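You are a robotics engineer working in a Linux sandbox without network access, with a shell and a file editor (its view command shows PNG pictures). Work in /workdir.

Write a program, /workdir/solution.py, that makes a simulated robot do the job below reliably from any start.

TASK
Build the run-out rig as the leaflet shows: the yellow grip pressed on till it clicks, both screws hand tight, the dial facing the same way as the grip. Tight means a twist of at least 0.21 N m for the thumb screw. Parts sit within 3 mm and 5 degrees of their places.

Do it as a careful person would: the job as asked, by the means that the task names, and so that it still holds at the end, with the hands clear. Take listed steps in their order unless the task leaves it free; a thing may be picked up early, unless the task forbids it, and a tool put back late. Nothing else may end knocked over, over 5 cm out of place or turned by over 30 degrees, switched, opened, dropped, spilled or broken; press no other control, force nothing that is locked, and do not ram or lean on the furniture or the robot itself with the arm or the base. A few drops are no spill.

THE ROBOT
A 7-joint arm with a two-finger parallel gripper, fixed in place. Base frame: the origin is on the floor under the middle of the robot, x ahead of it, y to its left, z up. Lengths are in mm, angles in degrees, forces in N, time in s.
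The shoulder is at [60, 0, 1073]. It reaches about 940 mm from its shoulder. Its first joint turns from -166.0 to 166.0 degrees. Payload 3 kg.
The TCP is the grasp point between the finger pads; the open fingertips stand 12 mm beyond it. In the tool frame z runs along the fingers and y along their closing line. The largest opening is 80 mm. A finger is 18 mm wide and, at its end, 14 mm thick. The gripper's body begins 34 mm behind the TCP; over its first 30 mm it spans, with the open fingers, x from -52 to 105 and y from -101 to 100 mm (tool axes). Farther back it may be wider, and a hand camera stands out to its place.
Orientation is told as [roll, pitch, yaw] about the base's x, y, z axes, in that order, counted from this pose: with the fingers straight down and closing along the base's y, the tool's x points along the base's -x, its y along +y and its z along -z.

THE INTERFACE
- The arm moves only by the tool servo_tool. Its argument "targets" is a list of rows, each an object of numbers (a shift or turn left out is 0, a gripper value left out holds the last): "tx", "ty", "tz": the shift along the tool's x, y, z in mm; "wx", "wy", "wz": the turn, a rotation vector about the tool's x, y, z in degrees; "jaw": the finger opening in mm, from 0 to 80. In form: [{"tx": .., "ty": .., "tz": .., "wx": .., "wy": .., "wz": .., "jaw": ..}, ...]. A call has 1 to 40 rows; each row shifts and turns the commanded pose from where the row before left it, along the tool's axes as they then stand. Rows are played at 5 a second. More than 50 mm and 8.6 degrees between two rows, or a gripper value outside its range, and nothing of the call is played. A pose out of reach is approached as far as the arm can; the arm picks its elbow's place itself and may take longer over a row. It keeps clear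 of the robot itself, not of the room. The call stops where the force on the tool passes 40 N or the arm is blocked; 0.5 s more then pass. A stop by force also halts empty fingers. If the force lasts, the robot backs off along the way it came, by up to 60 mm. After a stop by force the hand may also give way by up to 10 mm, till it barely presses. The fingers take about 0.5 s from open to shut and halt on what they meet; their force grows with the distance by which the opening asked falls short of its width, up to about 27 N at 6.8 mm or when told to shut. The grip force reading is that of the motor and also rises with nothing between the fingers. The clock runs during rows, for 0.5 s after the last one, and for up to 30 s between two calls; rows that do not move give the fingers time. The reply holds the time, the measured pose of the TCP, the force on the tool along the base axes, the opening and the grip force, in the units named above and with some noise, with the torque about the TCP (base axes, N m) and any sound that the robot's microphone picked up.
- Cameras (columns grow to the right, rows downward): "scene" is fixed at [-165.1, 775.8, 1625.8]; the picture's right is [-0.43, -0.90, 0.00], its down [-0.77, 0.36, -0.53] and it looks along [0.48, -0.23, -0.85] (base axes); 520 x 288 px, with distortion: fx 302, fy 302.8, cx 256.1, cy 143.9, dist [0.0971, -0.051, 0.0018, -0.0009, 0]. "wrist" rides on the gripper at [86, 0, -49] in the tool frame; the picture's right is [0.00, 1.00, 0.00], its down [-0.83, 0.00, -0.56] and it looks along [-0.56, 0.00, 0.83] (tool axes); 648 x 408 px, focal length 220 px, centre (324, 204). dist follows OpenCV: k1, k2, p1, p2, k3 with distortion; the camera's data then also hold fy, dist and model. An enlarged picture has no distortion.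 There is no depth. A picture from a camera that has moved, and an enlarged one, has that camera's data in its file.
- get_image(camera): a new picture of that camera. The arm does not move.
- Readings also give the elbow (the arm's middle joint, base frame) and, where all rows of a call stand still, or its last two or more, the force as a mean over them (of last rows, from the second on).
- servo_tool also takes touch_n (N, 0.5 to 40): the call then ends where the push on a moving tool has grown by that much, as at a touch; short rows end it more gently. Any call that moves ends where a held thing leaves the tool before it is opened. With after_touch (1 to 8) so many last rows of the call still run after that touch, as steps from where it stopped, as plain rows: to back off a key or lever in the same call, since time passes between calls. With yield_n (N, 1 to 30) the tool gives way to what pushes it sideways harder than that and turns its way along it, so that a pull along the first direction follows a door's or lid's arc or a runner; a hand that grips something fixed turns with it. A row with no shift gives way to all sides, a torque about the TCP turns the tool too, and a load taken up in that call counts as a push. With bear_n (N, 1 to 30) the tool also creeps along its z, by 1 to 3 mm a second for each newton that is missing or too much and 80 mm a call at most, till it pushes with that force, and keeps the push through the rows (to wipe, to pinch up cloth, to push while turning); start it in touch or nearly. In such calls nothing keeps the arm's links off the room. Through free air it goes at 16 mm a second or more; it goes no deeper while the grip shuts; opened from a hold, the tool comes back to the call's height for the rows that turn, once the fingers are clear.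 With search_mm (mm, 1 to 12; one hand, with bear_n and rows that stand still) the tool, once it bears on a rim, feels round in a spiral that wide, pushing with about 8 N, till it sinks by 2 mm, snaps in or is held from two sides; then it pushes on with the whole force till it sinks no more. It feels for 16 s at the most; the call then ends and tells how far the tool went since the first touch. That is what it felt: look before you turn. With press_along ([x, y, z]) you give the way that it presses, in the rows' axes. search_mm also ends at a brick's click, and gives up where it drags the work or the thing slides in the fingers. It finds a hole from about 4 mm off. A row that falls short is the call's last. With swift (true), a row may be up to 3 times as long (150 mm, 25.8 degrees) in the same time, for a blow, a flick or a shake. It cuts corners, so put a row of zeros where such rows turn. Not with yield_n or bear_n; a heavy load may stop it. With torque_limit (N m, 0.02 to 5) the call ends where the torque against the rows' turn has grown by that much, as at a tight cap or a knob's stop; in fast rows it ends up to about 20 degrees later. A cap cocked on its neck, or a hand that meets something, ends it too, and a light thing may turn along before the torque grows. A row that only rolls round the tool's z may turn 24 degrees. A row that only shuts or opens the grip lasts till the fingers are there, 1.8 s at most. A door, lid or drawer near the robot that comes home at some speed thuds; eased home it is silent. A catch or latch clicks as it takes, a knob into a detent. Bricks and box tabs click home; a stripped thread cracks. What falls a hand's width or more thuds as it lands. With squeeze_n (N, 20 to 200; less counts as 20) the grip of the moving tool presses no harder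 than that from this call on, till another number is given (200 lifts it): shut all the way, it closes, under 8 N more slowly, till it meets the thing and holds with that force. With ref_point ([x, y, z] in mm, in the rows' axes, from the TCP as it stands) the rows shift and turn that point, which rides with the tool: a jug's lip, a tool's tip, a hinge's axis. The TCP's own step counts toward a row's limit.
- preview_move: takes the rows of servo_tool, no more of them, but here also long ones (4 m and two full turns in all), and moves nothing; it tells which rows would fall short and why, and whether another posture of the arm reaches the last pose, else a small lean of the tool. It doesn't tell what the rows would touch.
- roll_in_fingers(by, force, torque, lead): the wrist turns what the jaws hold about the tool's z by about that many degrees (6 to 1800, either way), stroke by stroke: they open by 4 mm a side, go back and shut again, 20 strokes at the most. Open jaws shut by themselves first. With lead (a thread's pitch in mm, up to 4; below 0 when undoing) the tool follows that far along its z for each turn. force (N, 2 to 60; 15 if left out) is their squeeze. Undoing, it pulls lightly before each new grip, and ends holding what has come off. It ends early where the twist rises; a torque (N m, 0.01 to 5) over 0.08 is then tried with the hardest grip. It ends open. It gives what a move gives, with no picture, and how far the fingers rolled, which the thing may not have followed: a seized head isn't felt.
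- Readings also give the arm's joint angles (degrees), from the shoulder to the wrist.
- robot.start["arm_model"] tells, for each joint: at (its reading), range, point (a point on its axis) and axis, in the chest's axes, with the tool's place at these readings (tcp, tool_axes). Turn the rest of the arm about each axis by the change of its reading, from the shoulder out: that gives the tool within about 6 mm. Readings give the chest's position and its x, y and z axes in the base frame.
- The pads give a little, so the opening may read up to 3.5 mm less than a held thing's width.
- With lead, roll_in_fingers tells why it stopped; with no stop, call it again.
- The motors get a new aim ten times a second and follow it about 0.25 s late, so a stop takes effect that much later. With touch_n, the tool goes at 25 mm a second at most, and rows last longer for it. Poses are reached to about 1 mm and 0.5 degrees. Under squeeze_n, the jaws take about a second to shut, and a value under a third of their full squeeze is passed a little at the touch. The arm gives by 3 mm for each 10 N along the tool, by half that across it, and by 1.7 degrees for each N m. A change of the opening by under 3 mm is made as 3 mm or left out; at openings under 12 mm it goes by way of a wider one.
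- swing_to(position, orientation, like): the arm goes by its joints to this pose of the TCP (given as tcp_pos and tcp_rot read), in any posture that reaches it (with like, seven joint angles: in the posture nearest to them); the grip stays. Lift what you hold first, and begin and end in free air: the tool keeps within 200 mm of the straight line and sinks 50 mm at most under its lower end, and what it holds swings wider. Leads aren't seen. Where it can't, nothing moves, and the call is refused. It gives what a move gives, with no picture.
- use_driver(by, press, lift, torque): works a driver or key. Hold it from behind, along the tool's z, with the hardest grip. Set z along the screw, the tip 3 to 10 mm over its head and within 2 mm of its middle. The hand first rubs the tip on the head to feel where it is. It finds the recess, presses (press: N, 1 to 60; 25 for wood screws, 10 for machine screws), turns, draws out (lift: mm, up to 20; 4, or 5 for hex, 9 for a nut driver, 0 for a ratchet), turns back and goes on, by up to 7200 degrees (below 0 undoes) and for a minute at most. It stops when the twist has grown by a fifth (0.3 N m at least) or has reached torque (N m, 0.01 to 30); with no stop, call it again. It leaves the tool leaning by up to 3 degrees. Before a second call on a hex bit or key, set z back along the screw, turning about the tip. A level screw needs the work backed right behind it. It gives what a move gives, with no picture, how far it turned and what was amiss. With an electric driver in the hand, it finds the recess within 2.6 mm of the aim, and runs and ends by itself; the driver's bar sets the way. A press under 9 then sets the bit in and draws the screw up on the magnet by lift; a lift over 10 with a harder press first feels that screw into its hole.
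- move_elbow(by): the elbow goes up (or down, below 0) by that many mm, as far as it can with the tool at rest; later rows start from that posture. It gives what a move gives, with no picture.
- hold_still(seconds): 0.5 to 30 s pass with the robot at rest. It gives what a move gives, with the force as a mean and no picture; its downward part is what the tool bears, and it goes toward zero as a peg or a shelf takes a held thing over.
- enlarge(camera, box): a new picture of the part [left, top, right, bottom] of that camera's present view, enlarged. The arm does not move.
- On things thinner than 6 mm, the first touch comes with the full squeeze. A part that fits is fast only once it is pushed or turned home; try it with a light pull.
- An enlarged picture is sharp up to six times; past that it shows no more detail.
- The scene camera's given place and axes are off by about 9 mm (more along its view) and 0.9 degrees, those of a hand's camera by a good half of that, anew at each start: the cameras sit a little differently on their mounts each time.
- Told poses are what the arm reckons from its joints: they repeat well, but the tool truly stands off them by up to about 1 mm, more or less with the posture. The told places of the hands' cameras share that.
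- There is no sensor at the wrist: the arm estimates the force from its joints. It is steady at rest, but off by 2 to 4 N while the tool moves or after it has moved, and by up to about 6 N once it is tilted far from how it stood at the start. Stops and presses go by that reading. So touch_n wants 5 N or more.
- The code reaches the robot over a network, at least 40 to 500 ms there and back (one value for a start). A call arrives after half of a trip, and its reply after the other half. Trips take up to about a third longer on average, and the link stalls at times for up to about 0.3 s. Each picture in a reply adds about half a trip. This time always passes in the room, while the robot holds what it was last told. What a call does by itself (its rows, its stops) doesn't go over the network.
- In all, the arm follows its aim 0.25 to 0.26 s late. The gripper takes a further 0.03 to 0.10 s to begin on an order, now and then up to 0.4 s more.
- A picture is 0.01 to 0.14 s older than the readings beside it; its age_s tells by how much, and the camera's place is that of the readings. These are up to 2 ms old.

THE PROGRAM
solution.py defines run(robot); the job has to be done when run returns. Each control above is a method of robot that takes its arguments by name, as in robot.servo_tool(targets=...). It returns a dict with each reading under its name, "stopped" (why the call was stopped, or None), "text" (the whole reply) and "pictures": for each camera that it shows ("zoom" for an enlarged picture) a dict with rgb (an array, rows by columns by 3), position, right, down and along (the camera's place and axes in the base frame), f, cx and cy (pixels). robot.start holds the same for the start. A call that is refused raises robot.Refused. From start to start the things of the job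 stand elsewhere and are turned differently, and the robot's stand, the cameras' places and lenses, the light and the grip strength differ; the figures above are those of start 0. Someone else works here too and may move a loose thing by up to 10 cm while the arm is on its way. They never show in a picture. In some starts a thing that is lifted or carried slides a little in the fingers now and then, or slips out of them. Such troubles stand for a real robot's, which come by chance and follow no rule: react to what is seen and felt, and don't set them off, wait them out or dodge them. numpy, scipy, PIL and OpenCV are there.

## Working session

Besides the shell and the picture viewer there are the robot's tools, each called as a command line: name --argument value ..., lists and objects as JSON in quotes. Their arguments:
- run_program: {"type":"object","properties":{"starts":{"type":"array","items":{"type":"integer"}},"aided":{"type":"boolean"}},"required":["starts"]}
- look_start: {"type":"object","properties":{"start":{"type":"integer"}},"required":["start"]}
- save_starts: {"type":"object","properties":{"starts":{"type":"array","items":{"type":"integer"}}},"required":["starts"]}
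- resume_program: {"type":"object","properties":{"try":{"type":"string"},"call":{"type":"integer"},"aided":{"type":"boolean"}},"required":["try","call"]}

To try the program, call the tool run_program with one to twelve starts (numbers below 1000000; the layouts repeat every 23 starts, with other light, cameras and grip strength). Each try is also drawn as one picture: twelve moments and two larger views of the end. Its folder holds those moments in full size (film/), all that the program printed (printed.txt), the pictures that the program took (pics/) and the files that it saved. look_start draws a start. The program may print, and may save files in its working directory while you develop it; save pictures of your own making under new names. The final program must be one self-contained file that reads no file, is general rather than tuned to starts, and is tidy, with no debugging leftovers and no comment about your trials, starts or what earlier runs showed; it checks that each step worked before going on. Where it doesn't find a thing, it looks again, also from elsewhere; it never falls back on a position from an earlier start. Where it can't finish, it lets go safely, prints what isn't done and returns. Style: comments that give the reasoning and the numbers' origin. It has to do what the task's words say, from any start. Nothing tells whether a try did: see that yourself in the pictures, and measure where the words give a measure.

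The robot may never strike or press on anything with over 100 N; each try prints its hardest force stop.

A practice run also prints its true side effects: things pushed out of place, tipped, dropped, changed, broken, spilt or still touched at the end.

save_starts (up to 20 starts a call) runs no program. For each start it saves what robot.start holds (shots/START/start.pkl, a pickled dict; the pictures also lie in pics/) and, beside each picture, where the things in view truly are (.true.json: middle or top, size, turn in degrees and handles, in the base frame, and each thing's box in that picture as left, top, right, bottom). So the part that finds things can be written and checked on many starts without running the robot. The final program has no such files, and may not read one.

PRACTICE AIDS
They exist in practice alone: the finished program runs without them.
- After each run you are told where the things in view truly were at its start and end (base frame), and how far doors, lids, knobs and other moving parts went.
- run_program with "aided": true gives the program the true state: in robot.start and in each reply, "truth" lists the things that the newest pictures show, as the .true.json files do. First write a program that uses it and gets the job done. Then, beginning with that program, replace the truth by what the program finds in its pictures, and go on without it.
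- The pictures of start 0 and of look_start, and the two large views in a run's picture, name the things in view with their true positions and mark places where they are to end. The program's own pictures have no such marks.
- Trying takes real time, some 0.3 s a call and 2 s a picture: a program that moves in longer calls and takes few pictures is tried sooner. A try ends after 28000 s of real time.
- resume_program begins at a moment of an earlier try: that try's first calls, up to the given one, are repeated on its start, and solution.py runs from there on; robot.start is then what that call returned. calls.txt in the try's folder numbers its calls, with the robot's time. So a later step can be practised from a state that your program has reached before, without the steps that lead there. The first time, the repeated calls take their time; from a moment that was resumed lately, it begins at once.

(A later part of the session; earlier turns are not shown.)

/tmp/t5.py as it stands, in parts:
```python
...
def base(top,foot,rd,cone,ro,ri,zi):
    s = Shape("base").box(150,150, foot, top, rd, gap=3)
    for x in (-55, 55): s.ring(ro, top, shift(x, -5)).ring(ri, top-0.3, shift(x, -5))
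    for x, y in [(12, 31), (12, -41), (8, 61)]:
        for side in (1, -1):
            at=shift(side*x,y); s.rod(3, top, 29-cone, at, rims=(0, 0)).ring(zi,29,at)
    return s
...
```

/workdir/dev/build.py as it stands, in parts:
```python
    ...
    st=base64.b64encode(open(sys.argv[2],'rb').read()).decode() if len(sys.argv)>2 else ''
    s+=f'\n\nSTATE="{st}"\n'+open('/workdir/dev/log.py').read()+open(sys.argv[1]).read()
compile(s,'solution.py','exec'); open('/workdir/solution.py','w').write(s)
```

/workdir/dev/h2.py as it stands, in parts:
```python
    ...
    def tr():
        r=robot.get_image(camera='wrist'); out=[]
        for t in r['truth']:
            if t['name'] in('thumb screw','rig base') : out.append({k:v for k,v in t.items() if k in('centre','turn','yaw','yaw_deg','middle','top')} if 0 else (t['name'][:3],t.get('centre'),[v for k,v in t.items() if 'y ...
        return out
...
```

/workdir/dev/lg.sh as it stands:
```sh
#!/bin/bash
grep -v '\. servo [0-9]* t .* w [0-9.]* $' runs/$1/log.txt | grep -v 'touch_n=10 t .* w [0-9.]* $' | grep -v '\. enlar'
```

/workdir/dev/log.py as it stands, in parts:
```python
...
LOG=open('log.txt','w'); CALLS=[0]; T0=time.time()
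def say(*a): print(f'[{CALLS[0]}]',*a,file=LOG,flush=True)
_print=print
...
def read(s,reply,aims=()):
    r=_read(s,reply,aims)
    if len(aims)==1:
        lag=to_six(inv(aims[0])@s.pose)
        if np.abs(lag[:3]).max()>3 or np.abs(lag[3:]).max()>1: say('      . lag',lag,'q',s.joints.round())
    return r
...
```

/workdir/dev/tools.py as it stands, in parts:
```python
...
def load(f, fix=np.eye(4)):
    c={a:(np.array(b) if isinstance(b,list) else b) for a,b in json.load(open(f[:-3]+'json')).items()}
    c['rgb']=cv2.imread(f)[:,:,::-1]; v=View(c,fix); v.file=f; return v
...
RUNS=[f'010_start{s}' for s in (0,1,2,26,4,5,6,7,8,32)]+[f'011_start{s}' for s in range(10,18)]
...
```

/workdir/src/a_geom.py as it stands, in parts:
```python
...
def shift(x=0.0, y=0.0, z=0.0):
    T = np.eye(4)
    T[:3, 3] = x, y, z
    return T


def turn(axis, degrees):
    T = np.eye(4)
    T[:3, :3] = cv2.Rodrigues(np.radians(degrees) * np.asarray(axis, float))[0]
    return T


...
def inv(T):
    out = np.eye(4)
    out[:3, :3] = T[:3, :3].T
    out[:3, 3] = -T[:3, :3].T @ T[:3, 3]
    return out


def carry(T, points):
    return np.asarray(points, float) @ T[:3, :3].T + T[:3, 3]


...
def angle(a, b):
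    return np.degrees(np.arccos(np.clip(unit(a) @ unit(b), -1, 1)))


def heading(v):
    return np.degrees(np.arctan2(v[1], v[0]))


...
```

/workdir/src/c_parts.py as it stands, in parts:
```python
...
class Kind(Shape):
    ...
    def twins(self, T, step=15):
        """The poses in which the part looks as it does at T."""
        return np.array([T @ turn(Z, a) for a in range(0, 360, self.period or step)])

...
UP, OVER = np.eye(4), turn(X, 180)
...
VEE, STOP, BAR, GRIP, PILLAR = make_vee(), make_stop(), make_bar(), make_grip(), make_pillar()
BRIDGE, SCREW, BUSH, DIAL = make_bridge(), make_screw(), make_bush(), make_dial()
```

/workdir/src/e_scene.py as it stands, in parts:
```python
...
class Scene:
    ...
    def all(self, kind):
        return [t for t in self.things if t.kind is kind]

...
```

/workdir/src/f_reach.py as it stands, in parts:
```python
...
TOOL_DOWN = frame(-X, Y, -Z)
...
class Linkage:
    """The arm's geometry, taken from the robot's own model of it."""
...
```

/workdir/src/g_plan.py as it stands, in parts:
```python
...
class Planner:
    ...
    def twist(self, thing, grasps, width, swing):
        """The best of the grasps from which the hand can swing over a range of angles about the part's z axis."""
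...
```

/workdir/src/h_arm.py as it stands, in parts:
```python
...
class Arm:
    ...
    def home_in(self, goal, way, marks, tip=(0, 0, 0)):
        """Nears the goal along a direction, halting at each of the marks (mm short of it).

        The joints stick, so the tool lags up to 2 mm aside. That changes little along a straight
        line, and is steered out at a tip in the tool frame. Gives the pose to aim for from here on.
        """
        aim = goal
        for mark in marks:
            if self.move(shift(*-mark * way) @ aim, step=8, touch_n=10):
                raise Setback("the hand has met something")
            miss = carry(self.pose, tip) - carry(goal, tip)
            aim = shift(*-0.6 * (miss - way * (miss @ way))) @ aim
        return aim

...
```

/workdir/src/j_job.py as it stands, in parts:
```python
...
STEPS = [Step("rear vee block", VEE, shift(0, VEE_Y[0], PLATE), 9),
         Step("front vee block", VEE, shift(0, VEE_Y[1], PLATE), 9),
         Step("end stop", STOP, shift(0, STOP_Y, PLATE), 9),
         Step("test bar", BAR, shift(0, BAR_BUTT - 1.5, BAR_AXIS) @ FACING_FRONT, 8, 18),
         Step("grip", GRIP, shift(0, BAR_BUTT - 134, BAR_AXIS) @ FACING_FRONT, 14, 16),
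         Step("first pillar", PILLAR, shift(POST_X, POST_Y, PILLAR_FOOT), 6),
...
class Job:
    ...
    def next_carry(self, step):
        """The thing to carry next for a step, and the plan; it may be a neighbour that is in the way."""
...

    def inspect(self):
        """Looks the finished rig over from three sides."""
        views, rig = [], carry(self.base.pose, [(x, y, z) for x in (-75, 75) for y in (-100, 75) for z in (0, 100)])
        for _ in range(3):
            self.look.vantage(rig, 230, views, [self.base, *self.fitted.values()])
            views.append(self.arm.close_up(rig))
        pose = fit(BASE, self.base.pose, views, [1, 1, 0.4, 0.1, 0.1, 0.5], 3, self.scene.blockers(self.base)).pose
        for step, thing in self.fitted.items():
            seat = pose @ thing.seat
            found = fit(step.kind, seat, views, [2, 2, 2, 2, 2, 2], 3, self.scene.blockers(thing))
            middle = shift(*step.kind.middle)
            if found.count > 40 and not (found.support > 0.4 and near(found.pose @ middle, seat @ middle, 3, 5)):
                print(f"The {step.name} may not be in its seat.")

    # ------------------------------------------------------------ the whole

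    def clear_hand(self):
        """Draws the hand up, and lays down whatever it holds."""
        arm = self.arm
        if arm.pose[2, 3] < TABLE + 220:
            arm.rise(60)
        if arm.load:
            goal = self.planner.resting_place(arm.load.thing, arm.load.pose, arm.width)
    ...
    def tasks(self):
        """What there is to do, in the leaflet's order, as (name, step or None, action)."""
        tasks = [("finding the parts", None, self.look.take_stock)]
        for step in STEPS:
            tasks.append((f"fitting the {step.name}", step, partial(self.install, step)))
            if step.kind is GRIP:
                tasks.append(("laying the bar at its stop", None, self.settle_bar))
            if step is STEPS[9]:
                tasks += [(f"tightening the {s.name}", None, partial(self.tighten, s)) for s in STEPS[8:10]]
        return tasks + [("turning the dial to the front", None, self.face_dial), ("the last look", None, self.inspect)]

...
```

```bash
cd /workdir; dev/lg.sh 020_start5 | cut -c1-1500
```

```text
[242] [{'name': 'rig base', 'centre': [500.0, 183.0, 754.0], 'size': [150.0, 150.0, 29.0], 'yaw': 178.0, 'tilt': 0, 'foot_top_z': [740.0, 769.0]}, {'name': 'vee block', 'centre': [499.0, 152.0, 776.0], 'size': [40.0, 22.0, 33.0], 'yaw': 178.0, 'tilt': 0, 'foot_top_z': [760.0, 793.0]}, {'name': 'vee block', 'centre': [502.0, 224.0, 776.0], 'size': [40.0, 22.0, 33.0], 'yaw': 178.0, 'tilt': 0, 'foot_top_z': [760.0, 793.0]}, {'name': 'end stop', 'centre': [498.0, 122.0, 779.0], 'size': [30.0, 16.0, 38.0], 'yaw': 178.0, 'tilt': 0, 'foot_top_z': [760.0, 798.0]}, {'name': 'test bar', 'centre': [501.0, 207.0, 786.0], 'size': [12.0, 12.0, 148.0], 'yaw': -2.0, 'tilt': 90, 'foot_top_z': [780.0, 792.0]}, {'name': 'bridge pillar', 'centre': [556.0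, 185.0, 783.0], 'size': [18.0, 18.0, 59.0], 'yaw': 10.0, 'tilt': 0, 'foot_top_z': [754.0, 813.0]}, {'name': 'bridge pillar', 'centre': [445.0, 190.0, 783.0], 'size': [18.0, 18.0, 59.0], 'yaw': -152.0, 'tilt': 0, 'foot_top_z': [754.0, 813.0]}, {'name': 'gauge bridge', 'centre': [501.0, 188.0, 812.0], 'size': [140.0, 26.0, 12.0], 'yaw': 178.0, 'tilt': 0, 'foot_top_z': [806.0, 818.0]}, {'name': 'brass bush', 'centre': [372.0, 460.0, 751.0], 'size': [22.0, 22.0, 23.0], 'yaw': 28.0, 'tilt': 0, 'foot_top_z': [740.0, 763.0]}, {'name': 'dial gauge', 'centre': [676.0, 148.0, 750.0], 'size': [56.0, 20.0, 106.0], 'yaw': -66.0, 'tilt': 90, 'foot_top_z': [740.0, 759.0]}, {'name': 'turning grip', 'centre': [504.0, 276.0, 786.0], 'size': [30.0, 30.0, 18.0], 'y
[245]   measure  base sup 0.81 n 242 col 0.69 [-1.2  0.4 -0.2 -0.   0.   0.1]
[246]   measure  bridge sup 0.87 n 250 col 0.78 [-0.5  0.7 -0.4  0.   0.  -0.1]
[246] before -0.082 sd 0.004 [('rig', [500.0, 183.0, 754.0], [178.0]), ('thu', [445.0, 190.0, 798.0], [-75.0]), ('thu', [555.0, 186.0, 793.0], [-172.0])]
[250]   home_in miss [0.3 0.3 0.3] q [ 21.  18.  -1. 131.   0.  32. -52.] cpu 0.0
[251]       . servo 5 touch_n=8 t 540.1 p [557.6, 185.1, 833.7] F [1.2, 0.3, 0.9] w 44.0 
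[252]   grip w 27.2 of 28 gap 8 [-0.4  1.4  0.1 -0.2  0.4  0. ] cpu 0.0
[253] twist 0 0.0 0.050 sd 0.104 36.2 [('rig', [500.0, 183.0, 754.0], [178.0]), ('thu', [445.0, 190.0, 798.0], [-75.0]), ('thu', [555.0, 186.0, 793.0], [-172.0])]
[254] twist 4 3.9 -0.009 sd 0.086 36.1 [('rig', [500.0, 183.0, 754.0], [178.0]), ('thu', [445.0, 190.0, 798.0], [-75.0]), ('thu', [555.0, 186.0, 793.0], [-171.0])]
[255] twist 10 9.4 0.056 sd 0.095 36.2 [('rig', [500.0, 183.0, 754.0], [178.0]), ('thu', [445.0, 190.0, 798.0], [-75.0]), ('thu', [555.0, 186.0, 793.0], [-173.0])]
[256] twist 20 19.4 0.189 sd 0.123 36.1 [('rig', [500.0, 183.0, 754.0], [178.0]), ('thu', [445.0, 190.0, 798.0], [-75.0]), ('thu', [555.0, 186.0, 793.0], [180.0])]
[257] twist 35 34.7 -0.065 sd 0.096 35.8 [('rig', [500.0, 183.0, 754.0], [178.0]), ('thu', [446.0, 190.0, 798.0], [-75.0]), ('thu', [555.0, 186.0, 793.0], [179.0])]
[258] twist 25 25.6 -0.036 sd 0.098 36.1 [('rig', [500.0, 183.0, 754.0], [178.0]), ('thu', [446.0, 190.0, 798.0], [-75.0]), ('thu', [555.0, 186.0, 793.0], [-171.0])]
[259] twist 10 10.4 0.119 sd 0.070 35.9 [('rig', [500.0, 183.0, 754.0], [178.0]), ('thu', [446.0, 190.0, 798.0], [-75.0]), ('thu', [555.0, 186.0, 793.0], [-155.0])]
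[260] twist -10 -9.8 0.059 sd 0.018 35.8 [('rig', [500.0, 183.0, 754.0], [178.0]), ('thu', [446.0, 190.0, 798.0], [-75.0]), ('thu', [555.0, 186.0, 794.0], [-135.0])]
[261] twist -30 -29.8 0.061 sd 0.015 36.3 [('rig', [500.0, 183.0, 754.0], [178.0]), ('thu', [446.0, 190.0, 798.0], [-75.0]), ('thu', [555.0, 186.0, 794.0], [-114.0])]
[262] twist -60 -59.8 -0.066 sd 0.024 35.7 [('rig', [500.0, 183.0, 754.0], [178.0]), ('thu', [446.0, 190.0, 798.0], [-75.0]), ('thu', [556.0, 186.0, 794.0], [-84.0])]
[263] twist -40 -39.9 0.051 sd 0.023 35.8 [('rig', [500.0, 183.0, 754.0], [178.0]), ('thu', [446.0, 190.0, 798.0], [-75.0]), ('thu', [556.0, 186.0, 794.0], [-104.0])]
[264] twist -20 -19.8 -0.036 sd 0.017 36.1 [('rig', [500.0, 183.0, 754.0], [178.0]), ('thu', [446.0, 190.0, 798.0], [-75.0]), ('thu', [556.0, 186.0, 794.0], [-124.0])]
[265] twist -10 -10.1 -0.035 sd 0.036 35.4 [('rig', [500.0, 183.0, 754.0], [178.0]), ('thu', [446.0, 190.0, 798.0], [-75.0]), ('thu', [556.0, 186.0, 794.0], [-133.0])]
[266] twist 0 -0.0 -0.011 sd 0.071 35.8 [('rig', [500.0, 183.0, 754.0], [178.0]), ('thu', [446.0, 190.0, 798.0], [-75.0]), ('thu', [556.0, 186.0, 794.0], [-143.0])]
[267] twist 10 10.0 0.055 sd 0.044 35.8 [('rig', [500.0, 183.0, 754.0], [178.0]), ('thu', [446.0, 190.0, 798.0], [-75.0]), ('thu', [556.0, 186.0, 793.0], [-153.0])]
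[268] twist 20 19.7 0.005 sd 0.075 35.4 [('rig', [500.0, 183.0, 754.0], [178.0]), ('thu', [446.0, 190.0, 798.0], [-75.0]), ('thu', [556.0, 186.0, 793.0], [-162.0])]
[269] open 0.003 sd 0.004 [('rig', [500.0, 183.0, 754.0], [178.0]), ('thu', [446.0, 190.0, 798.0], [-75.0]), ('thu', [556.0, 186.0, 793.0], [-162.0])]
```

```bash
cd /workdir; cat > solution.py <<'E'
import time
def run(robot):
    t=time.time()
    r=robot.servo_tool(targets=[{"jaw":0},{},{},{},{}]); a=r['grasp_force']
    r=robot.hold_still(seconds=20)
    print(a,r['grasp_force'],r['width'],'wall',round(t%10000,1),round(time.time()%10000,1))
E
```

```text
(no output)
```

run_program --starts '[0,1,2,3,4,5,6,7,8,9,10,11]'

```text
start 0: the program ran to its end; ended at 23 s after 2 calls; force stops 0; side effects: none; picture: runs/021_start0/film.png
truly, at the start (base frame, mm): rig base middle [479.0, 578.0, 754.0], turned 156.0 degrees; vee block middle [236.0, 809.0, 756.0], turned -143.0 degrees; vee block middle [299.0, 545.0, 756.0], turned -167.0 degrees; end stop middle [69.0, 725.0, 759.0], turned -34.0 degrees; test bar middle [286.0, 875.0, 818.0], turned -46.0 degrees; bridge pillar middle [135.0, 517.0, 769.0], turned -151.0 degrees; bridge pillar middle [285.0, 465.0, 769.0], turned 123.0 degrees; gauge bridge middle [552.0, 294.0, 746.0], turned 136.0 degrees; brass bush middle [307.0, 429.0, 751.0], turned -70.0 degrees; dial gauge middle [416.0, 367.0, 750.0], turned 80.0 degrees; turning grip middle [343.0, 688.0, 749.0], turned 160.0 degrees; thumb screw middle [677.0, 507.0, 749.0], turned 120.0 degrees; thumb screw middle [584.0, 387.0, 749.0], turned -63.0 degrees
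truly, at the end (base frame, mm): rig base middle [479.0, 578.0, 754.0], turned 156.0 degrees; vee block middle [236.0, 809.0, 756.0], turned -143.0 degrees; vee block middle [299.0, 545.0, 756.0], turned -167.0 degrees; end stop middle [69.0, 725.0, 759.0], turned -34.0 degrees; test bar middle [286.0, 875.0, 818.0], turned -46.0 degrees; bridge pillar middle [135.0, 517.0, 769.0], turned -151.0 degrees; bridge pillar middle [285.0, 465.0, 769.0], turned 123.0 degrees; gauge bridge middle [552.0, 294.0, 746.0], turned 136.0 degrees; brass bush middle [307.0, 429.0, 751.0], turned -70.0 degrees; dial gauge middle [416.0, 367.0, 750.0], turned 80.0 degrees; turning grip middle [343.0, 688.0, 749.0], turned 160.0 degrees; thumb screw middle [677.0, 507.0, 749.0], turned 120.0 degrees; thumb screw middle [584.0, 387.0, 749.0], turned -63.0 degrees
21.7 21.3 0.0 wall 798.3 815.2

start 1: the program ran to its end; ended at 23 s after 2 calls; force stops 0; side effects: none; picture: runs/021_start1/film.png
truly, at the start (base frame, mm): rig base middle [486.0, 433.0, 754.0], turned 132.0 degrees; vee block middle [296.0, 386.0, 756.0], turned -30.0 degrees; vee block middle [223.0, 690.0, 756.0], turned 1.0 degrees; end stop middle [191.0, 441.0, 759.0], turned -95.0 degrees; test bar middle [187.0, 603.0, 818.0], turned -39.0 degrees; bridge pillar middle [349.0, 390.0, 769.0], turned -145.0 degrees; bridge pillar middle [541.0, 541.0, 769.0], turned 148.0 degrees; gauge bridge middle [450.0, 199.0, 746.0], turned -7.0 degrees; brass bush middle [304.0, 595.0, 751.0], turned 2.0 degrees; dial gauge middle [571.0, 278.0, 750.0], turned 68.0 degrees; turning grip middle [385.0, 637.0, 749.0], turned 20.0 degrees; thumb screw middle [378.0, 346.0, 749.0], turned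 -118.0 degrees; thumb screw middle [786.0, 290.0, 749.0], turned 81.0 degrees
truly, at the end (base frame, mm): rig base middle [486.0, 433.0, 754.0], turned 132.0 degrees; vee block middle [296.0, 386.0, 756.0], turned -30.0 degrees; vee block middle [223.0, 690.0, 756.0], turned 1.0 degrees; end stop middle [191.0, 441.0, 759.0], turned -95.0 degrees; test bar middle [187.0, 603.0, 818.0], turned -39.0 degrees; bridge pillar middle [349.0, 390.0, 769.0], turned -145.0 degrees; bridge pillar middle [541.0, 541.0, 769.0], turned 148.0 degrees; gauge bridge middle [450.0, 199.0, 746.0], turned -7.0 degrees; brass bush middle [304.0, 595.0, 751.0], turned 2.0 degrees; dial gauge middle [571.0, 278.0, 750.0], turned 68.0 degrees; turning grip middle [385.0, 637.0, 749.0], turned 20.0 degrees; thumb screw middle [378.0, 346.0, 749.0], turned -118.0 degrees; thumb screw middle [786.0, 290.0, 749.0], turned 81.0 degrees
17.7 18.5 0.0 wall 824.9 839.2

start 2: the program ran to its end; ended at 23 s after 2 calls; force stops 0; side effects: none; picture: runs/021_start2/film.png
truly, at the start (base frame, mm): rig base middle [406.0, 513.0, 754.0], turned 131.0 degrees; vee block middle [102.0, 579.0, 756.0], turned 35.0 degrees; vee block middle [51.0, 545.0, 756.0], turned 4.0 degrees; end stop middle [144.0, 516.0, 759.0], turned 171.0 degrees; test bar middle [173.0, 684.0, 818.0], turned -35.0 degrees; bridge pillar middle [4.0, 519.0, 769.0], turned -152.0 degrees; bridge pillar middle [254.0, 452.0, 769.0], turned -102.0 degrees; gauge bridge middle [189.0, 370.0, 746.0], turned -56.0 degrees; brass bush middle [196.0, 803.0, 751.0], turned 73.0 degrees; dial gauge middle [424.0, 194.0, 750.0], turned 98.0 degrees; turning grip middle [336.0, 391.0, 749.0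], turned -52.0 degrees; thumb screw middle [373.0, 664.0, 749.0], turned -96.0 degrees; thumb screw middle [466.0, 330.0, 749.0], turned -132.0 degrees; pillar block middle [234.0, 641.0, 755.0], turned -35.0 degrees; dial block middle [567.0, 334.0, 761.0], turned -45.0 degrees; leaflet middle [580.0, 707.0, 873.0], turned -47.0 degrees
truly, at the end (base frame, mm): rig base middle [406.0, 513.0, 754.0], turned 131.0 degrees; vee block middle [102.0, 579.0, 756.0], turned 35.0 degrees; vee block middle [51.0, 545.0, 756.0], turned 4.0 degrees; end stop middle [144.0, 516.0, 759.0], turned 171.0 degrees; test bar middle [173.0, 684.0, 818.0], turned -35.0 degrees; bridge pillar middle [4.0, 519.0, 769.0], turned -152.0 degrees; bridge pillar middle [254.0, 452.0, 769.0], turned -102.0 degrees; gauge bridge middle [189.0, 370.0, 746.0], turned -56.0 degrees; brass bush middle [196.0, 803.0, 751.0], turned 73.0 degrees; dial gauge middle [424.0, 194.0, 750.0], turned 98.0 degrees; turning grip middle [336.0, 391.0, 749.0], turned -52.0 degrees; thumb screw middle [373.0, 664.0, 749.0], turned -96.0 degrees; thumb screw middle [466.0, 330.0, 749.0], turned -132.0 degrees; pillar block middle [234.0, 641.0, 755.0], turned -35.0 degrees; dial block middle [567.0, 334.0, 761.0], turned -45.0 degrees; leaflet middle [580.0, 707.0, 873.0], turned -47.0 degrees
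27.6 27.3 0.0 wall 826.8 841.5

start 3: the program ran to its end; ended at 23 s after 2 calls; force stops 0; side effects: none; picture: runs/021_start3/film.png
truly, at the start (base frame, mm): rig base middle [474.0, 87.0, 754.0], turned 1.0 degrees; vee block middle [386.0, -58.0, 756.0], turned -37.0 degrees; vee block middle [323.0, 303.0, 756.0], turned 165.0 degrees; end stop middle [649.0, 323.0, 759.0], turned -169.0 degrees; test bar middle [566.0, 369.0, 818.0], turned -102.0 degrees; bridge pillar middle [404.0, 462.0, 769.0], turned -79.0 degrees; bridge pillar middle [464.0, 351.0, 769.0], turned 158.0 degrees; gauge bridge middle [390.0, -117.0, 746.0], turned -6.0 degrees; brass bush middle [419.0, 380.0, 751.0], turned -49.0 degrees; dial gauge middle [663.0, -232.0, 750.0], turned 69.0 degrees; turning grip middle [348.0, 96.0, 749.0], turned -168.0 degrees; thumb screw middle [606.0, 32.0, 749.0], turned 159.0 degrees; thumb screw middle [625.0, -279.0, 749.0], turned -127.0 degrees; dial block middle [537.0, -215.0, 761.0], turned -90.0 degrees; leaflet middle [800.0, 97.0, 873.0], turned -95.0 degrees; pillar block middle [551.0, 295.0, 755.0], turned -102.0 degrees
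truly, at the end (base frame, mm): rig base middle [474.0, 87.0, 754.0], turned 1.0 degrees; vee block middle [386.0, -58.0, 756.0], turned -37.0 degrees; vee block middle [323.0, 303.0, 756.0], turned 165.0 degrees; end stop middle [649.0, 323.0, 759.0], turned -169.0 degrees; test bar middle [566.0, 369.0, 818.0], turned -102.0 degrees; bridge pillar middle [404.0, 462.0, 769.0], turned -79.0 degrees; bridge pillar middle [464.0, 351.0, 769.0], turned 158.0 degrees; gauge bridge middle [390.0, -117.0, 746.0], turned -6.0 degrees; brass bush middle [419.0, 380.0, 751.0], turned -49.0 degrees; dial gauge middle [663.0, -232.0, 750.0], turned 69.0 degrees; turning grip middle [348.0, 96.0, 749.0], turned -168.0 degrees; thumb screw middle [606.0, 32.0, 749.0], turned 159.0 degrees; thumb screw middle [625.0, -279.0, 749.0], turned -127.0 degrees; dial block middle [537.0, -215.0, 761.0], turned -90.0 degrees; leaflet middle [800.0, 97.0, 873.0], turned -95.0 degrees; pillar block middle [551.0, 295.0, 755.0], turned -102.0 degrees
20.9 20.7 0.0 wall 798.4 814.8

start 4: the program ran to its end; ended at 23 s after 2 calls; force stops 0; side effects: none; picture: runs/021_start4/film.png
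truly, at the start (base frame, mm): rig base middle [215.0, 526.0, 754.0], turned -146.0 degrees; vee block middle [359.0, 341.0, 756.0], turned -20.0 degrees; vee block middle [-149.0, 719.0, 756.0], turned -21.0 degrees; end stop middle [32.0, 599.0, 759.0], turned -123.0 degrees; test bar middle [47.0, 797.0, 818.0], turned -45.0 degrees; bridge pillar middle [216.0, 718.0, 769.0], turned -18.0 degrees; bridge pillar middle [18.0, 658.0, 769.0], turned 91.0 degrees; gauge bridge middle [69.0, 480.0, 746.0], turned 141.0 degrees; brass bush middle [348.0, 607.0, 751.0], turned -155.0 degrees; dial gauge middle [609.0, 405.0, 750.0], turned -54.0 degrees; turning grip middle [176.0, 770.0, 749.0], turned 58.0 degrees; thumb screw middle [230.0, 268.0, 749.0], turned -45.0 degrees; thumb screw middle [433.0, 469.0, 749.0], turned 15.0 degrees; pillar block middle [100.0, 744.0, 755.0], turned -45.0 degrees
truly, at the end (base frame, mm): rig base middle [215.0, 526.0, 754.0], turned -146.0 degrees; vee block middle [359.0, 341.0, 756.0], turned -20.0 degrees; vee block middle [-149.0, 719.0, 756.0], turned -21.0 degrees; end stop middle [32.0, 599.0, 759.0], turned -123.0 degrees; test bar middle [47.0, 797.0, 818.0], turned -45.0 degrees; bridge pillar middle [216.0, 718.0, 769.0], turned -18.0 degrees; bridge pillar middle [18.0, 658.0, 769.0], turned 91.0 degrees; gauge bridge middle [69.0, 480.0, 746.0], turned 141.0 degrees; brass bush middle [348.0, 607.0, 751.0], turned -155.0 degrees; dial gauge middle [609.0, 405.0, 750.0], turned -54.0 degrees; turning grip middle [176.0, 770.0, 749.0], turned 58.0 degrees; thumb screw middle [230.0, 268.0, 749.0], turned -45.0 degrees; thumb screw middle [433.0, 469.0, 749.0], turned 15.0 degrees; pillar block middle [100.0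, 744.0, 755.0], turned -45.0 degrees
21.8 22.3 0.0 wall 797.7 813.6

start 5: the program ran to its end; ended at 23 s after 2 calls; force stops 0; side effects: none; picture: runs/021_start5/film.png
truly, at the start (base frame, mm): rig base middle [500.0, 183.0, 754.0], turned 178.0 degrees; vee block middle [510.0, 384.0, 756.0], turned 168.0 degrees; vee block middle [572.0, 341.0, 756.0], turned 80.0 degrees; end stop middle [741.0, 254.0, 759.0], turned 128.0 degrees; test bar middle [722.0, 491.0, 818.0], turned -108.0 degrees; bridge pillar middle [592.0, 468.0, 769.0], turned -16.0 degrees; bridge pillar middle [489.0, 532.0, 769.0], turned -44.0 degrees; gauge bridge middle [450.0, -157.0, 746.0], turned -75.0 degrees; brass bush middle [372.0, 460.0, 751.0], turned 28.0 degrees; dial gauge middle [676.0, 148.0, 750.0], turned -66.0 degrees; turning grip middle [668.0, 233.0, 749.0], turned 168.0 degrees; thumb screw middle [473.0, 13.0, 749.0], turned 28.0 degrees; thumb screw middle [580.0, -278.0, 749.0], turned -97.0 degrees; pillar block middle [700.0, 420.0, 755.0], turned -108.0 degrees
truly, at the end (base frame, mm): rig base middle [500.0, 183.0, 754.0], turned 178.0 degrees; vee block middle [510.0, 384.0, 756.0], turned 168.0 degrees; vee block middle [572.0, 341.0, 756.0], turned 80.0 degrees; end stop middle [741.0, 254.0, 759.0], turned 128.0 degrees; test bar middle [722.0, 491.0, 818.0], turned -108.0 degrees; bridge pillar middle [592.0, 468.0, 769.0], turned -16.0 degrees; bridge pillar middle [489.0, 532.0, 769.0], turned -44.0 degrees; gauge bridge middle [450.0, -157.0, 746.0], turned -75.0 degrees; brass bush middle [372.0, 460.0, 751.0], turned 28.0 degrees; dial gauge middle [676.0, 148.0, 750.0], turned -66.0 degrees; turning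 grip middle [668.0, 233.0, 749.0], turned 168.0 degrees; thumb screw middle [473.0, 13.0, 749.0], turned 28.0 degrees; thumb screw middle [580.0, -278.0, 749.0], turned -97.0 degrees; pillar block middle [700.0, 420.0, 755.0], turned -108.0 degrees
28.6 27.2 0.0 wall 824.8 840.4

start 6: the program ran to its end; ended at 23 s after 2 calls; force stops 0; side effects: none; picture: runs/021_start6/film.png
truly, at the start (base frame, mm): rig base middle [395.0, 460.0, 754.0], turned -135.0 degrees; vee block middle [218.0, 534.0, 756.0], turned 147.0 degrees; vee block middle [42.0, 541.0, 756.0], turned -16.0 degrees; end stop middle [246.0, 399.0, 759.0], turned -61.0 degrees; test bar middle [275.0, 740.0, 818.0], turned -55.0 degrees; bridge pillar middle [511.0, 518.0, 769.0], turned -117.0 degrees; bridge pillar middle [564.0, 477.0, 769.0], turned 124.0 degrees; gauge bridge middle [534.0, 103.0, 746.0], turned 95.0 degrees; brass bush middle [159.0, 596.0, 751.0], turned -133.0 degrees; dial gauge middle [674.0, 231.0, 750.0], turned -48.0 degrees; turning grip middle [414.0, 278.0, 749.0], turned 120.0 degrees; thumb screw middle [528.0, 336.0, 749.0], turned 180.0 degrees; thumb screw middle [354.0, 189.0, 749.0], turned 138.0 degrees; pillar block middle [318.0, 679.0, 755.0], turned -55.0 degrees
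truly, at the end (base frame, mm): rig base middle [395.0, 460.0, 754.0], turned -135.0 degrees; vee block middle [218.0, 534.0, 756.0], turned 147.0 degrees; vee block middle [42.0, 541.0, 756.0], turned -16.0 degrees; end stop middle [246.0, 399.0, 759.0], turned -61.0 degrees; test bar middle [275.0, 740.0, 818.0], turned -55.0 degrees; bridge pillar middle [511.0, 518.0, 769.0], turned -117.0 degrees; bridge pillar middle [564.0, 477.0, 769.0], turned 124.0 degrees; gauge bridge middle [534.0, 103.0, 746.0], turned 95.0 degrees; brass bush middle [159.0, 596.0, 751.0], turned -133.0 degrees; dial gauge middle [674.0, 231.0, 750.0], turned -48.0 degrees; turning grip middle [414.0, 278.0, 749.0], turned 120.0 degrees; thumb screw middle [528.0, 336.0, 749.0], turned 180.0 degrees; thumb screw middle [354.0, 189.0, 749.0], turned 138.0 degrees; pillar block middle [318.0, 679.0, 755.0], turned -55.0 degrees
22.9 23.0 0.0 wall 798.7 813.3

start 7: the program ran to its end; ended at 23 s after 2 calls; force stops 0; side effects: none; picture: runs/021_start7/film.png
truly, at the start (base frame, mm): rig base middle [389.0, 421.0, 754.0], turned -70.0 degrees; vee block middle [294.0, 521.0, 756.0], turned -26.0 degrees; vee block middle [69.0, 641.0, 756.0], turned -85.0 degrees; end stop middle [351.0, 607.0, 759.0], turned 38.0 degrees; test bar middle [206.0, 751.0, 818.0], turned -35.0 degrees; bridge pillar middle [384.0, 752.0, 769.0], turned 179.0 degrees; bridge pillar middle [69.0, 778.0, 769.0], turned 173.0 degrees; gauge bridge middle [518.0, 279.0, 746.0], turned -20.0 degrees; brass bush middle [502.0, 536.0, 751.0], turned 22.0 degrees; dial gauge middle [707.0, 471.0, 750.0], turned 48.0 degrees; turning grip middle [205.0, 843.0, 749.0], turned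 149.0 degrees; thumb screw middle [623.0, 339.0, 749.0], turned -45.0 degrees; thumb screw middle [428.0, 640.0, 749.0], turned 29.0 degrees; dial block middle [638.0, 405.0, 761.0], turned -45.0 degrees
truly, at the end (base frame, mm): rig base middle [389.0, 421.0, 754.0], turned -70.0 degrees; vee block middle [294.0, 521.0, 756.0], turned -26.0 degrees; vee block middle [69.0, 641.0, 756.0], turned -85.0 degrees; end stop middle [351.0, 607.0, 759.0], turned 38.0 degrees; test bar middle [206.0, 751.0, 818.0], turned -35.0 degrees; bridge pillar middle [384.0, 752.0, 769.0], turned 179.0 degrees; bridge pillar middle [69.0, 778.0, 769.0], turned 173.0 degrees; gauge bridge middle [518.0, 279.0, 746.0], turned -20.0 degrees; brass bush middle [502.0, 536.0, 751.0], turned 22.0 degrees; dial gauge middle [707.0, 471.0, 750.0], turned 48.0 degrees; turning grip middle [205.0, 843.0, 749.0], turned 149.0 degrees; thumb screw middle [623.0, 339.0, 749.0], turned -45.0 degrees; thumb screw middle [428.0, 640.0, 749.0], turned 29.0 degrees; dial block middle [638.0, 405.0, 761.0], turned -45.0 degrees
31.0 31.2 0.0 wall 769.2 786.4

start 8: the program ran to its end; ended at 23 s after 2 calls; force stops 0; side effects: none; picture: runs/021_start8/film.png
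truly, at the start (base frame, mm): rig base middle [368.0, 431.0, 754.0], turned 63.0 degrees; vee block middle [87.0, 527.0, 756.0], turned 123.0 degrees; vee block middle [391.0, 619.0, 756.0], turned -41.0 degrees; end stop middle [141.0, 637.0, 759.0], turned -10.0 degrees; test bar middle [161.0, 731.0, 818.0], turned -23.0 degrees; bridge pillar middle [44.0, 782.0, 769.0], turned 41.0 degrees; bridge pillar middle [180.0, 418.0, 769.0], turned -147.0 degrees; gauge bridge middle [499.0, 214.0, 746.0], turned -75.0 degrees; brass bush middle [59.0, 476.0, 751.0], turned -44.0 degrees; dial gauge middle [672.0, 252.0, 750.0], turned -165.0 degrees; turning grip middle [172.0, 577.0, 749.0], turned 22.0 degrees; thumb screw middle [294.0, 280.0, 749.0], turned -92.0 degrees; thumb screw middle [620.0, 394.0, 749.0], turned 114.0 degrees; pillar block middle [231.0, 702.0, 755.0], turned -23.0 degrees
truly, at the end (base frame, mm): rig base middle [368.0, 431.0, 754.0], turned 63.0 degrees; vee block middle [87.0, 527.0, 756.0], turned 123.0 degrees; vee block middle [391.0, 619.0, 756.0], turned -41.0 degrees; end stop middle [141.0, 637.0, 759.0], turned -10.0 degrees; test bar middle [161.0, 731.0, 818.0], turned -23.0 degrees; bridge pillar middle [44.0, 782.0, 769.0], turned 41.0 degrees; bridge pillar middle [180.0, 418.0, 769.0], turned -147.0 degrees; gauge bridge middle [499.0, 214.0, 746.0], turned -75.0 degrees; brass bush middle [59.0, 476.0, 751.0], turned -44.0 degrees; dial gauge middle [672.0, 252.0, 750.0], turned -165.0 degrees; turning grip middle [172.0, 577.0, 749.0], turned 22.0 degrees; thumb screw middle [294.0, 280.0, 749.0], turned -92.0 degrees; thumb screw middle [620.0, 394.0, 749.0], turned 114.0 degrees; pillar block middle [231.0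, 702.0, 755.0], turned -23.0 degrees
22.8 23.2 0.0 wall 823.5 841.6

start 9: the program ran to its end; ended at 23 s after 2 calls; force stops 0; side effects: none; picture: runs/021_start9/film.png
truly, at the start (base frame, mm): rig base middle [444.0, 554.0, 754.0], turned 31.0 degrees; vee block middle [78.0, 685.0, 756.0], turned -25.0 degrees; vee block middle [140.0, 522.0, 756.0], turned 80.0 degrees; end stop middle [191.0, 560.0, 759.0], turned 155.0 degrees; test bar middle [192.0, 735.0, 818.0], turned -28.0 degrees; bridge pillar middle [265.0, 432.0, 769.0], turned -80.0 degrees; bridge pillar middle [322.0, 475.0, 749.0], turned -161.0 degrees; gauge bridge middle [357.0, 377.0, 746.0], turned 120.0 degrees; brass bush middle [411.0, 711.0, 751.0], turned 179.0 degrees; dial gauge middle [505.0, 301.0, 750.0], turned -126.0 degrees; turning grip middle [-48.0, 683.0, 749.0], turned -6.0 degrees; thumb screw middle [453.0, 198.0, 749.0], turned 85.0 degrees; thumb screw middle [695.0, 375.0, 749.0], turned -56.0 degrees; dial block middle [602.0, 369.0, 761.0], turned -45.0 degrees
truly, at the end (base frame, mm): rig base middle [444.0, 554.0, 754.0], turned 31.0 degrees; vee block middle [78.0, 685.0, 756.0], turned -25.0 degrees; vee block middle [140.0, 522.0, 756.0], turned 80.0 degrees; end stop middle [191.0, 560.0, 759.0], turned 155.0 degrees; test bar middle [192.0, 735.0, 818.0], turned -28.0 degrees; bridge pillar middle [265.0, 432.0, 769.0], turned -80.0 degrees; bridge pillar middle [322.0, 475.0, 749.0], turned -161.0 degrees; gauge bridge middle [357.0, 377.0, 746.0], turned 120.0 degrees; brass bush middle [411.0, 711.0, 751.0], turned 179.0 degrees; dial gauge middle [505.0, 301.0, 750.0], turned -126.0 degrees; turning grip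 middle [-48.0, 683.0, 749.0], turned -6.0 degrees; thumb screw middle [453.0, 198.0, 749.0], turned 85.0 degrees; thumb screw middle [695.0, 375.0, 749.0], turned -56.0 degrees; dial block middle [602.0, 369.0, 761.0], turned -45.0 degrees
18.4 17.5 0.0 wall 770.2 786.4

start 10: the program ran to its end; ended at 23 s after 2 calls; force stops 0; side effects: none; picture: runs/021_start10/film.png
truly, at the start (base frame, mm): rig base middle [527.0, 533.0, 754.0], turned -142.0 degrees; vee block middle [348.0, 552.0, 756.0], turned -12.0 degrees; vee block middle [185.0, 730.0, 756.0], turned 141.0 degrees; end stop middle [140.0, 700.0, 759.0], turned 83.0 degrees; test bar middle [316.0, 721.0, 818.0], turned -46.0 degrees; bridge pillar middle [435.0, 740.0, 769.0], turned -146.0 degrees; bridge pillar middle [257.0, 825.0, 769.0], turned -110.0 degrees; gauge bridge middle [360.0, 385.0, 746.0], turned 132.0 degrees; brass bush middle [443.0, 397.0, 751.0], turned 111.0 degrees; dial gauge middle [726.0, 399.0, 750.0], turned -117.0 degrees; turning grip middle [317.0, 625.0, 749.0], turned -48.0 degrees; thumb screw middle [552.0, 299.0, 749.0], turned -113.0 degrees; thumb screw middle [639.0, 152.0, 749.0], turned -159.0 degrees; dial block middle [709.0, 334.0, 761.0], turned -45.0 degrees
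truly, at the end (base frame, mm): rig base middle [527.0, 533.0, 754.0], turned -142.0 degrees; vee block middle [348.0, 552.0, 756.0], turned -12.0 degrees; vee block middle [185.0, 730.0, 756.0], turned 141.0 degrees; end stop middle [140.0, 700.0, 759.0], turned 83.0 degrees; test bar middle [316.0, 721.0, 818.0], turned -46.0 degrees; bridge pillar middle [435.0, 740.0, 769.0], turned -146.0 degrees; bridge pillar middle [257.0, 825.0, 769.0], turned -110.0 degrees; gauge bridge middle [360.0, 385.0, 746.0], turned 132.0 degrees; brass bush middle [443.0, 397.0, 751.0], turned 111.0 degrees; dial gauge middle [726.0, 399.0, 750.0], turned -117.0 degrees; turning grip middle [317.0, 625.0, 749.0], turned -48.0 degrees; thumb screw middle [552.0, 299.0, 749.0], turned -113.0 degrees; thumb screw middle [639.0, 152.0, 749.0], turned -159.0 degrees; dial block middle [709.0, 334.0, 761.0], turned -45.0 degrees
23.5 23.5 0.0 wall 770.1 786.0

start 11: the program ran to its end; ended at 23 s after 2 calls; force stops 0; side effects: none; picture: runs/021_start11/film.png
truly, at the start (base frame, mm): rig base middle [352.0, 370.0, 754.0], turned 130.0 degrees; vee block middle [173.0, 507.0, 756.0], turned 76.0 degrees; vee block middle [57.0, 537.0, 756.0], turned 155.0 degrees; end stop middle [306.0, 523.0, 759.0], turned 172.0 degrees; test bar middle [273.0, 688.0, 818.0], turned -55.0 degrees; bridge pillar middle [143.0, 627.0, 769.0], turned -117.0 degrees; bridge pillar middle [372.0, 679.0, 769.0], turned 160.0 degrees; gauge bridge middle [661.0, 54.0, 746.0], turned -133.0 degrees; brass bush middle [271.0, 564.0, 751.0], turned -119.0 degrees; dial gauge middle [533.0, 289.0, 750.0], turned 134.0 degrees; turning grip middle [226.0, 317.0, 749.0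], turned -42.0 degrees; thumb screw middle [642.0, 403.0, 749.0], turned 64.0 degrees; thumb screw middle [511.0, 79.0, 749.0], turned -42.0 degrees; dial block middle [673.0, 228.0, 761.0], turned -45.0 degrees
truly, at the end (base frame, mm): rig base middle [352.0, 370.0, 754.0], turned 130.0 degrees; vee block middle [173.0, 507.0, 756.0], turned 76.0 degrees; vee block middle [57.0, 537.0, 756.0], turned 155.0 degrees; end stop middle [306.0, 523.0, 759.0], turned 172.0 degrees; test bar middle [273.0, 688.0, 818.0], turned -55.0 degrees; bridge pillar middle [143.0, 627.0, 769.0], turned -117.0 degrees; bridge pillar middle [372.0, 679.0, 769.0], turned 160.0 degrees; gauge bridge middle [661.0, 54.0, 746.0], turned -133.0 degrees; brass bush middle [271.0, 564.0, 751.0], turned -119.0 degrees; dial gauge middle [533.0, 289.0, 750.0], turned 134.0 degrees; turning grip middle [226.0, 317.0, 749.0], turned -42.0 degrees; thumb screw middle [642.0, 403.0, 749.0], turned 64.0 degrees; thumb screw middle [511.0, 79.0, 749.0], turned -42.0 degrees; dial block middle [673.0, 228.0, 761.0], turned -45.0 degrees
22.7 22.4 0.0 wall 770.4 786.7
```

```bash
cd /workdir; cat runs/021_*/printed.txt
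```

```text
21.7 21.3 0.0 wall 798.3 815.2
17.7 18.5 0.0 wall 824.9 839.2
23.5 23.5 0.0 wall 770.1 786.0
22.7 22.4 0.0 wall 770.4 786.7
27.6 27.3 0.0 wall 826.8 841.5
20.9 20.7 0.0 wall 798.4 814.8
21.8 22.3 0.0 wall 797.7 813.6
28.6 27.2 0.0 wall 824.8 840.4
22.9 23.0 0.0 wall 798.7 813.3
31.0 31.2 0.0 wall 769.2 786.4
22.8 23.2 0.0 wall 823.5 841.6
18.4 17.5 0.0 wall 770.2 786.4
```

```bash
cd /workdir
python3 - <<'E'
p='src/h_arm.py'; s=open(p).read()
s=s.replace("""        The joints stick, so the tool lags up to 2 mm aside. That changes little along a straight
""","""        The joints stick, so the tool lags by up to 2 mm. That changes little along a straight
""")
s=s.replace("""            miss = carry(self.pose, tip) - carry(goal, tip)
            aim = shift(*-0.6 * (miss - way * (miss @ way))) @ aim
""","""            aim = shift(*0.6 * (carry(goal, tip) - mark * way - carry(self.pose, tip))) @ aim
""")
open(p,'w').write(s)
p='src/j_job.py'; s=open(p).read()
a=s.index("    def inspect(self):"); b=s.index("    # ------------------------------------------------------------ the whole")
s=s[:a]+s[b:]
s=s.replace("""[("turning the dial to the front", None, self.face_dial), ("the last look", None, self.inspect)]""","""[("turning the dial to the front", None, self.face_dial)]""")
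open(p,'w').write(s)
p='dev/log.py'; s=open(p).read()
s=s.replace("print(f'[{CALLS[0]}]',*a","print(f'[{CALLS[0]}]',*a")
open(p,'w').write(s)
E
cat > dev/plan.py <<'E'
exec(open('/workdir/dev/tools.py').read())
import time
class R: start=pickle.load(open('/workdir/shots/0/start.pkl','rb')); Refused=Exception
def tilt(T): return round(angle(T[:3,2],-Z))
for run in [RUNS[int(a)] for a in sys.argv[1:]]:
    job=Job(R); sc=job.scene
    try: job.arm.linkage=job.planner.linkage=Linkage(pickle.load(open(f'/workdir/shots/{int(run[9:])%23}/start.pkl','rb')))
    except Exception as e: print(e)
    d=pickle.load(open(f'/workdir/dev/scenes/scene_{run}.pkl','rb')); sc.tones,sc.outline,fix=d[-3:]
    for t,(n,p) in zip(sc.things,d): t.pose=p
    B=sc.base.pose; out=[]; t0=time.time()
    for step in STEPS:
        o=step.name.split()[-1][:4]
        for k in range(6):
            try: th,tr=job.next_carry(step)
            except Setback as e:
                o+=' NONE'; th=[t for t in sc.all(step.kind) if t.seat is None][0]; th.pose=B@step.seat; break
            o+=f' {"" if th.kind is step.kind else th.kind.name}{tilt(th.pose@tr.grasp)}>{tilt(tr.goal@tr.grasp)}({tr.cost:.1f})'; th.pose=tr.goal
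            if tr.final: break
        th.seat=inv(B)@th.pose; job.fitted[step]=th
        if ' 0>0(0' not in o and ' 0>0(1' not in o: out.append(o)
        if step.kind is GRIP:
            g=job.planner.twist(th,[T @ shift(z=9) @ turn(Y, a) @ TOOL_DOWN for T in GRIP.twins(UP) for a in range(0, 360, 10)],30,(0,0))
            if g is None or tilt(th.pose@g): out.append(f'SETTLE {g is not None and tilt(th.pose@g)}')
        if step is STEPS[9]:
            for s in STEPS[8:10]:
                if job.planner.twist(job.fitted[s],[shift(z=85) @ turn(Z, a) @ TOOL_DOWN for a in range(0, 360, 20)],28,(-110,110)) is None: out.append('NO TIGHTEN')
        if step.kind is DIAL:
            sw=-heading(th.seat[:3,0]); gs=[shift(0, -4, 78) @ turn(Z, a) @ TOOL_DOWN for a in (90, -90)]
            out.append(f'turn {sw:.0f} '+str([job.planner.twist(th,gs,56,(0,sw*k)) is not None for k in (1,.5,0)]))
    print(run[9:],round(time.time()-t0),'|'.join(out),flush=True)
E
(OMP_NUM_THREADS=1 python3 dev/plan.py 0 1 2 3 4 5 6 7 8 > /tmp/p1.txt 2>&1 &) ; OMP_NUM_THREADS=1 python3 dev/plan.py 9 10 11 12 13 14 15 16 17 > /tmp/p2.txt 2>&1; sleep 20; cat /tmp/p1.txt /tmp/p2.txt
```

```text
0 16 bloc 27>27(1.2)|bar 72>18(7.0)|grip 36>54(5.8) 18>18(0.4)|SETTLE 10|scre 1>1(5.0) 46>36(1.6)|scre 17>8(12.2) 46>36(1.6)|dial 36>54(5.0)|turn 100 [True, True, True]
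1 19 bloc 18>18(0.9)|bloc 18>18(0.3)|bar 72>18(2.0)|grip 45>45(7.8) 0>0(2.5)|scre 8>8(7.0) 9>8(5.4) 37>45(1.5)|scre 37>45(1.6)|dial 0>0(7.5) 45>45(3.8)|turn -0 [True, True, True]
2 21 bloc 0>0(3.3) 27>27(0.7)|bar 72>18(2.2)|grip 36>54(5.5) 1>0(0.1)|brid 9>9(0.6)|scre 8>8(7.1) 46>36(1.6)|scre 0>1(5.9) 46>36(1.5)|dial 45>45(5.0)|turn 0 [True, True, True]
26 16 bloc 9>9(0.8)|bloc 9>9(0.2)|stop 0>0(2.4)|bar 72>18(2.3)|grip 45>45(4.4)|pill 9>9(0.2)|brid 9>9(0.8)|scre 10>72(3.8)|scre 1>1(7.3) 37>45(1.6)|dial 0>0(5.7) 36>54(2.7)|turn 0 [True, True, True]
4 13 stop 9>9(0.3)|bar 63>27(4.7)|grip 0>1(6.3) 53>36(2.9)|scre 37>45(1.4)|scre 10>72(3.7)|dial 18>72(5.5)|turn 120 [True, True, True]
5 10 stop 18>18(0.6)|bar 54>36(4.6)|grip 27>63(3.1)|scre 28>54(3.9)|scre 19>63(3.6)|dial 27>63(4.5)|turn 80 [True, True, True]
6 10 bar 72>18(3.7)|grip 18>72(2.8)|scre 9>8(13.1) 37>45(3.1)|scre 46>36(1.6)|dial 27>63(4.7)|turn 140 [True, True, True]
7 14 bar 63>27(2.9)|grip 27>63(4.3)|pill 18>18(0.3)|pill 9>9(0.1)|scre 9>8(12.1) 37>45(1.5)|scre 27>54(2.9)|dial 0>0(9.0) 36>54(4.0)|turn -160 [True, True, True]
8 14 stop 1>0(0.0)|bar 64>27(2.6)|grip 45>44(5.6) 1>0(0.4)|pill 9>9(0.1)|scre 17>17(5.4) 37>45(1.5)|scre 10>72(3.9)|dial 36>54(3.1)|turn -0 [True, True, True]
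32 18 bar 72>18(2.6)|grip 45>45(5.3) 1>0(0.1)|scre 1>1(4.8) 46>36(1.6)|scre 37>45(3.1)|dial 0>0(5.6) 45>45(2.5)|turn 0 [True, True, True]
10 17 bar 72>18(4.0)|pill 18>18(0.3)|pill 27>27(0.7)|scre 27>54(3.3)|scre 37>45(1.6)|dial 0>0(9.6) 36>54(4.3)|turn 160 [True, True, True]
11 10 bar 72>18(2.4)|grip 45>45(3.1)|pill 1>0(0.0)|scre 8>8(11.9) 37>45(1.4)|scre 37>45(1.4)|dial 36>54(5.0)|turn -0 [True, True, True]
12 17 bloc 1>0(0.0)|bloc NONE|bar 63>27(5.4)|grip 45>45(5.2) 1>0(0.2)|scre 8>8(4.6) 1>1(4.5) 37>45(1.4)|scre 37>45(1.5)|dial 45>45(3.7)|turn 60 [True, True, True]
13 18 bloc 27>27(1.1)|bar 63>27(2.9)|grip 27>63(4.8)|SETTLE 10|pill 9>9(0.1)|brid 18>18(0.7)|scre 28>54(2.1)|scre 37>45(1.4)|dial 0>0(7.9) 45>45(3.8)|turn -0 [True, True, True]
14 16 bar 63>27(2.4)|SETTLE False|scre 27>54(2.0)|scre 17>17(5.2) 46>36(1.4)|dial 0>0(7.2) 36>54(3.0)|turn -0 [True, True, True]
15 13 bloc 9>9(1.2)|stop 18>18(0.3)|bar 72>18(2.2)|grip NONE|SETTLE False|pill 18>18(0.3)|brid 9>9(1.6)|scre 8>8(4.9) 37>45(1.5)|scre 10>72(3.1)|dial 0>0(5.8) 45>45(2.4)|turn -0 [True, True, True]
16 8 bar 64>27(2.6)|grip 45>45(2.1)|pill 1>0(0.0)|pill 27>27(0.7)|scre 9>72(3.5)|scre 37>45(1.7)|dial 36>54(5.6)|turn 0 [True, True, True]
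17 9 bloc 45>45(3.5)|stop 9>9(0.5)|bar 72>18(2.6)|grip 45>45(3.1)|scre 28>54(3.1)|scre 19>63(4.0)|dial 18>72(6.6)|turn -120 [True, True, True]
```

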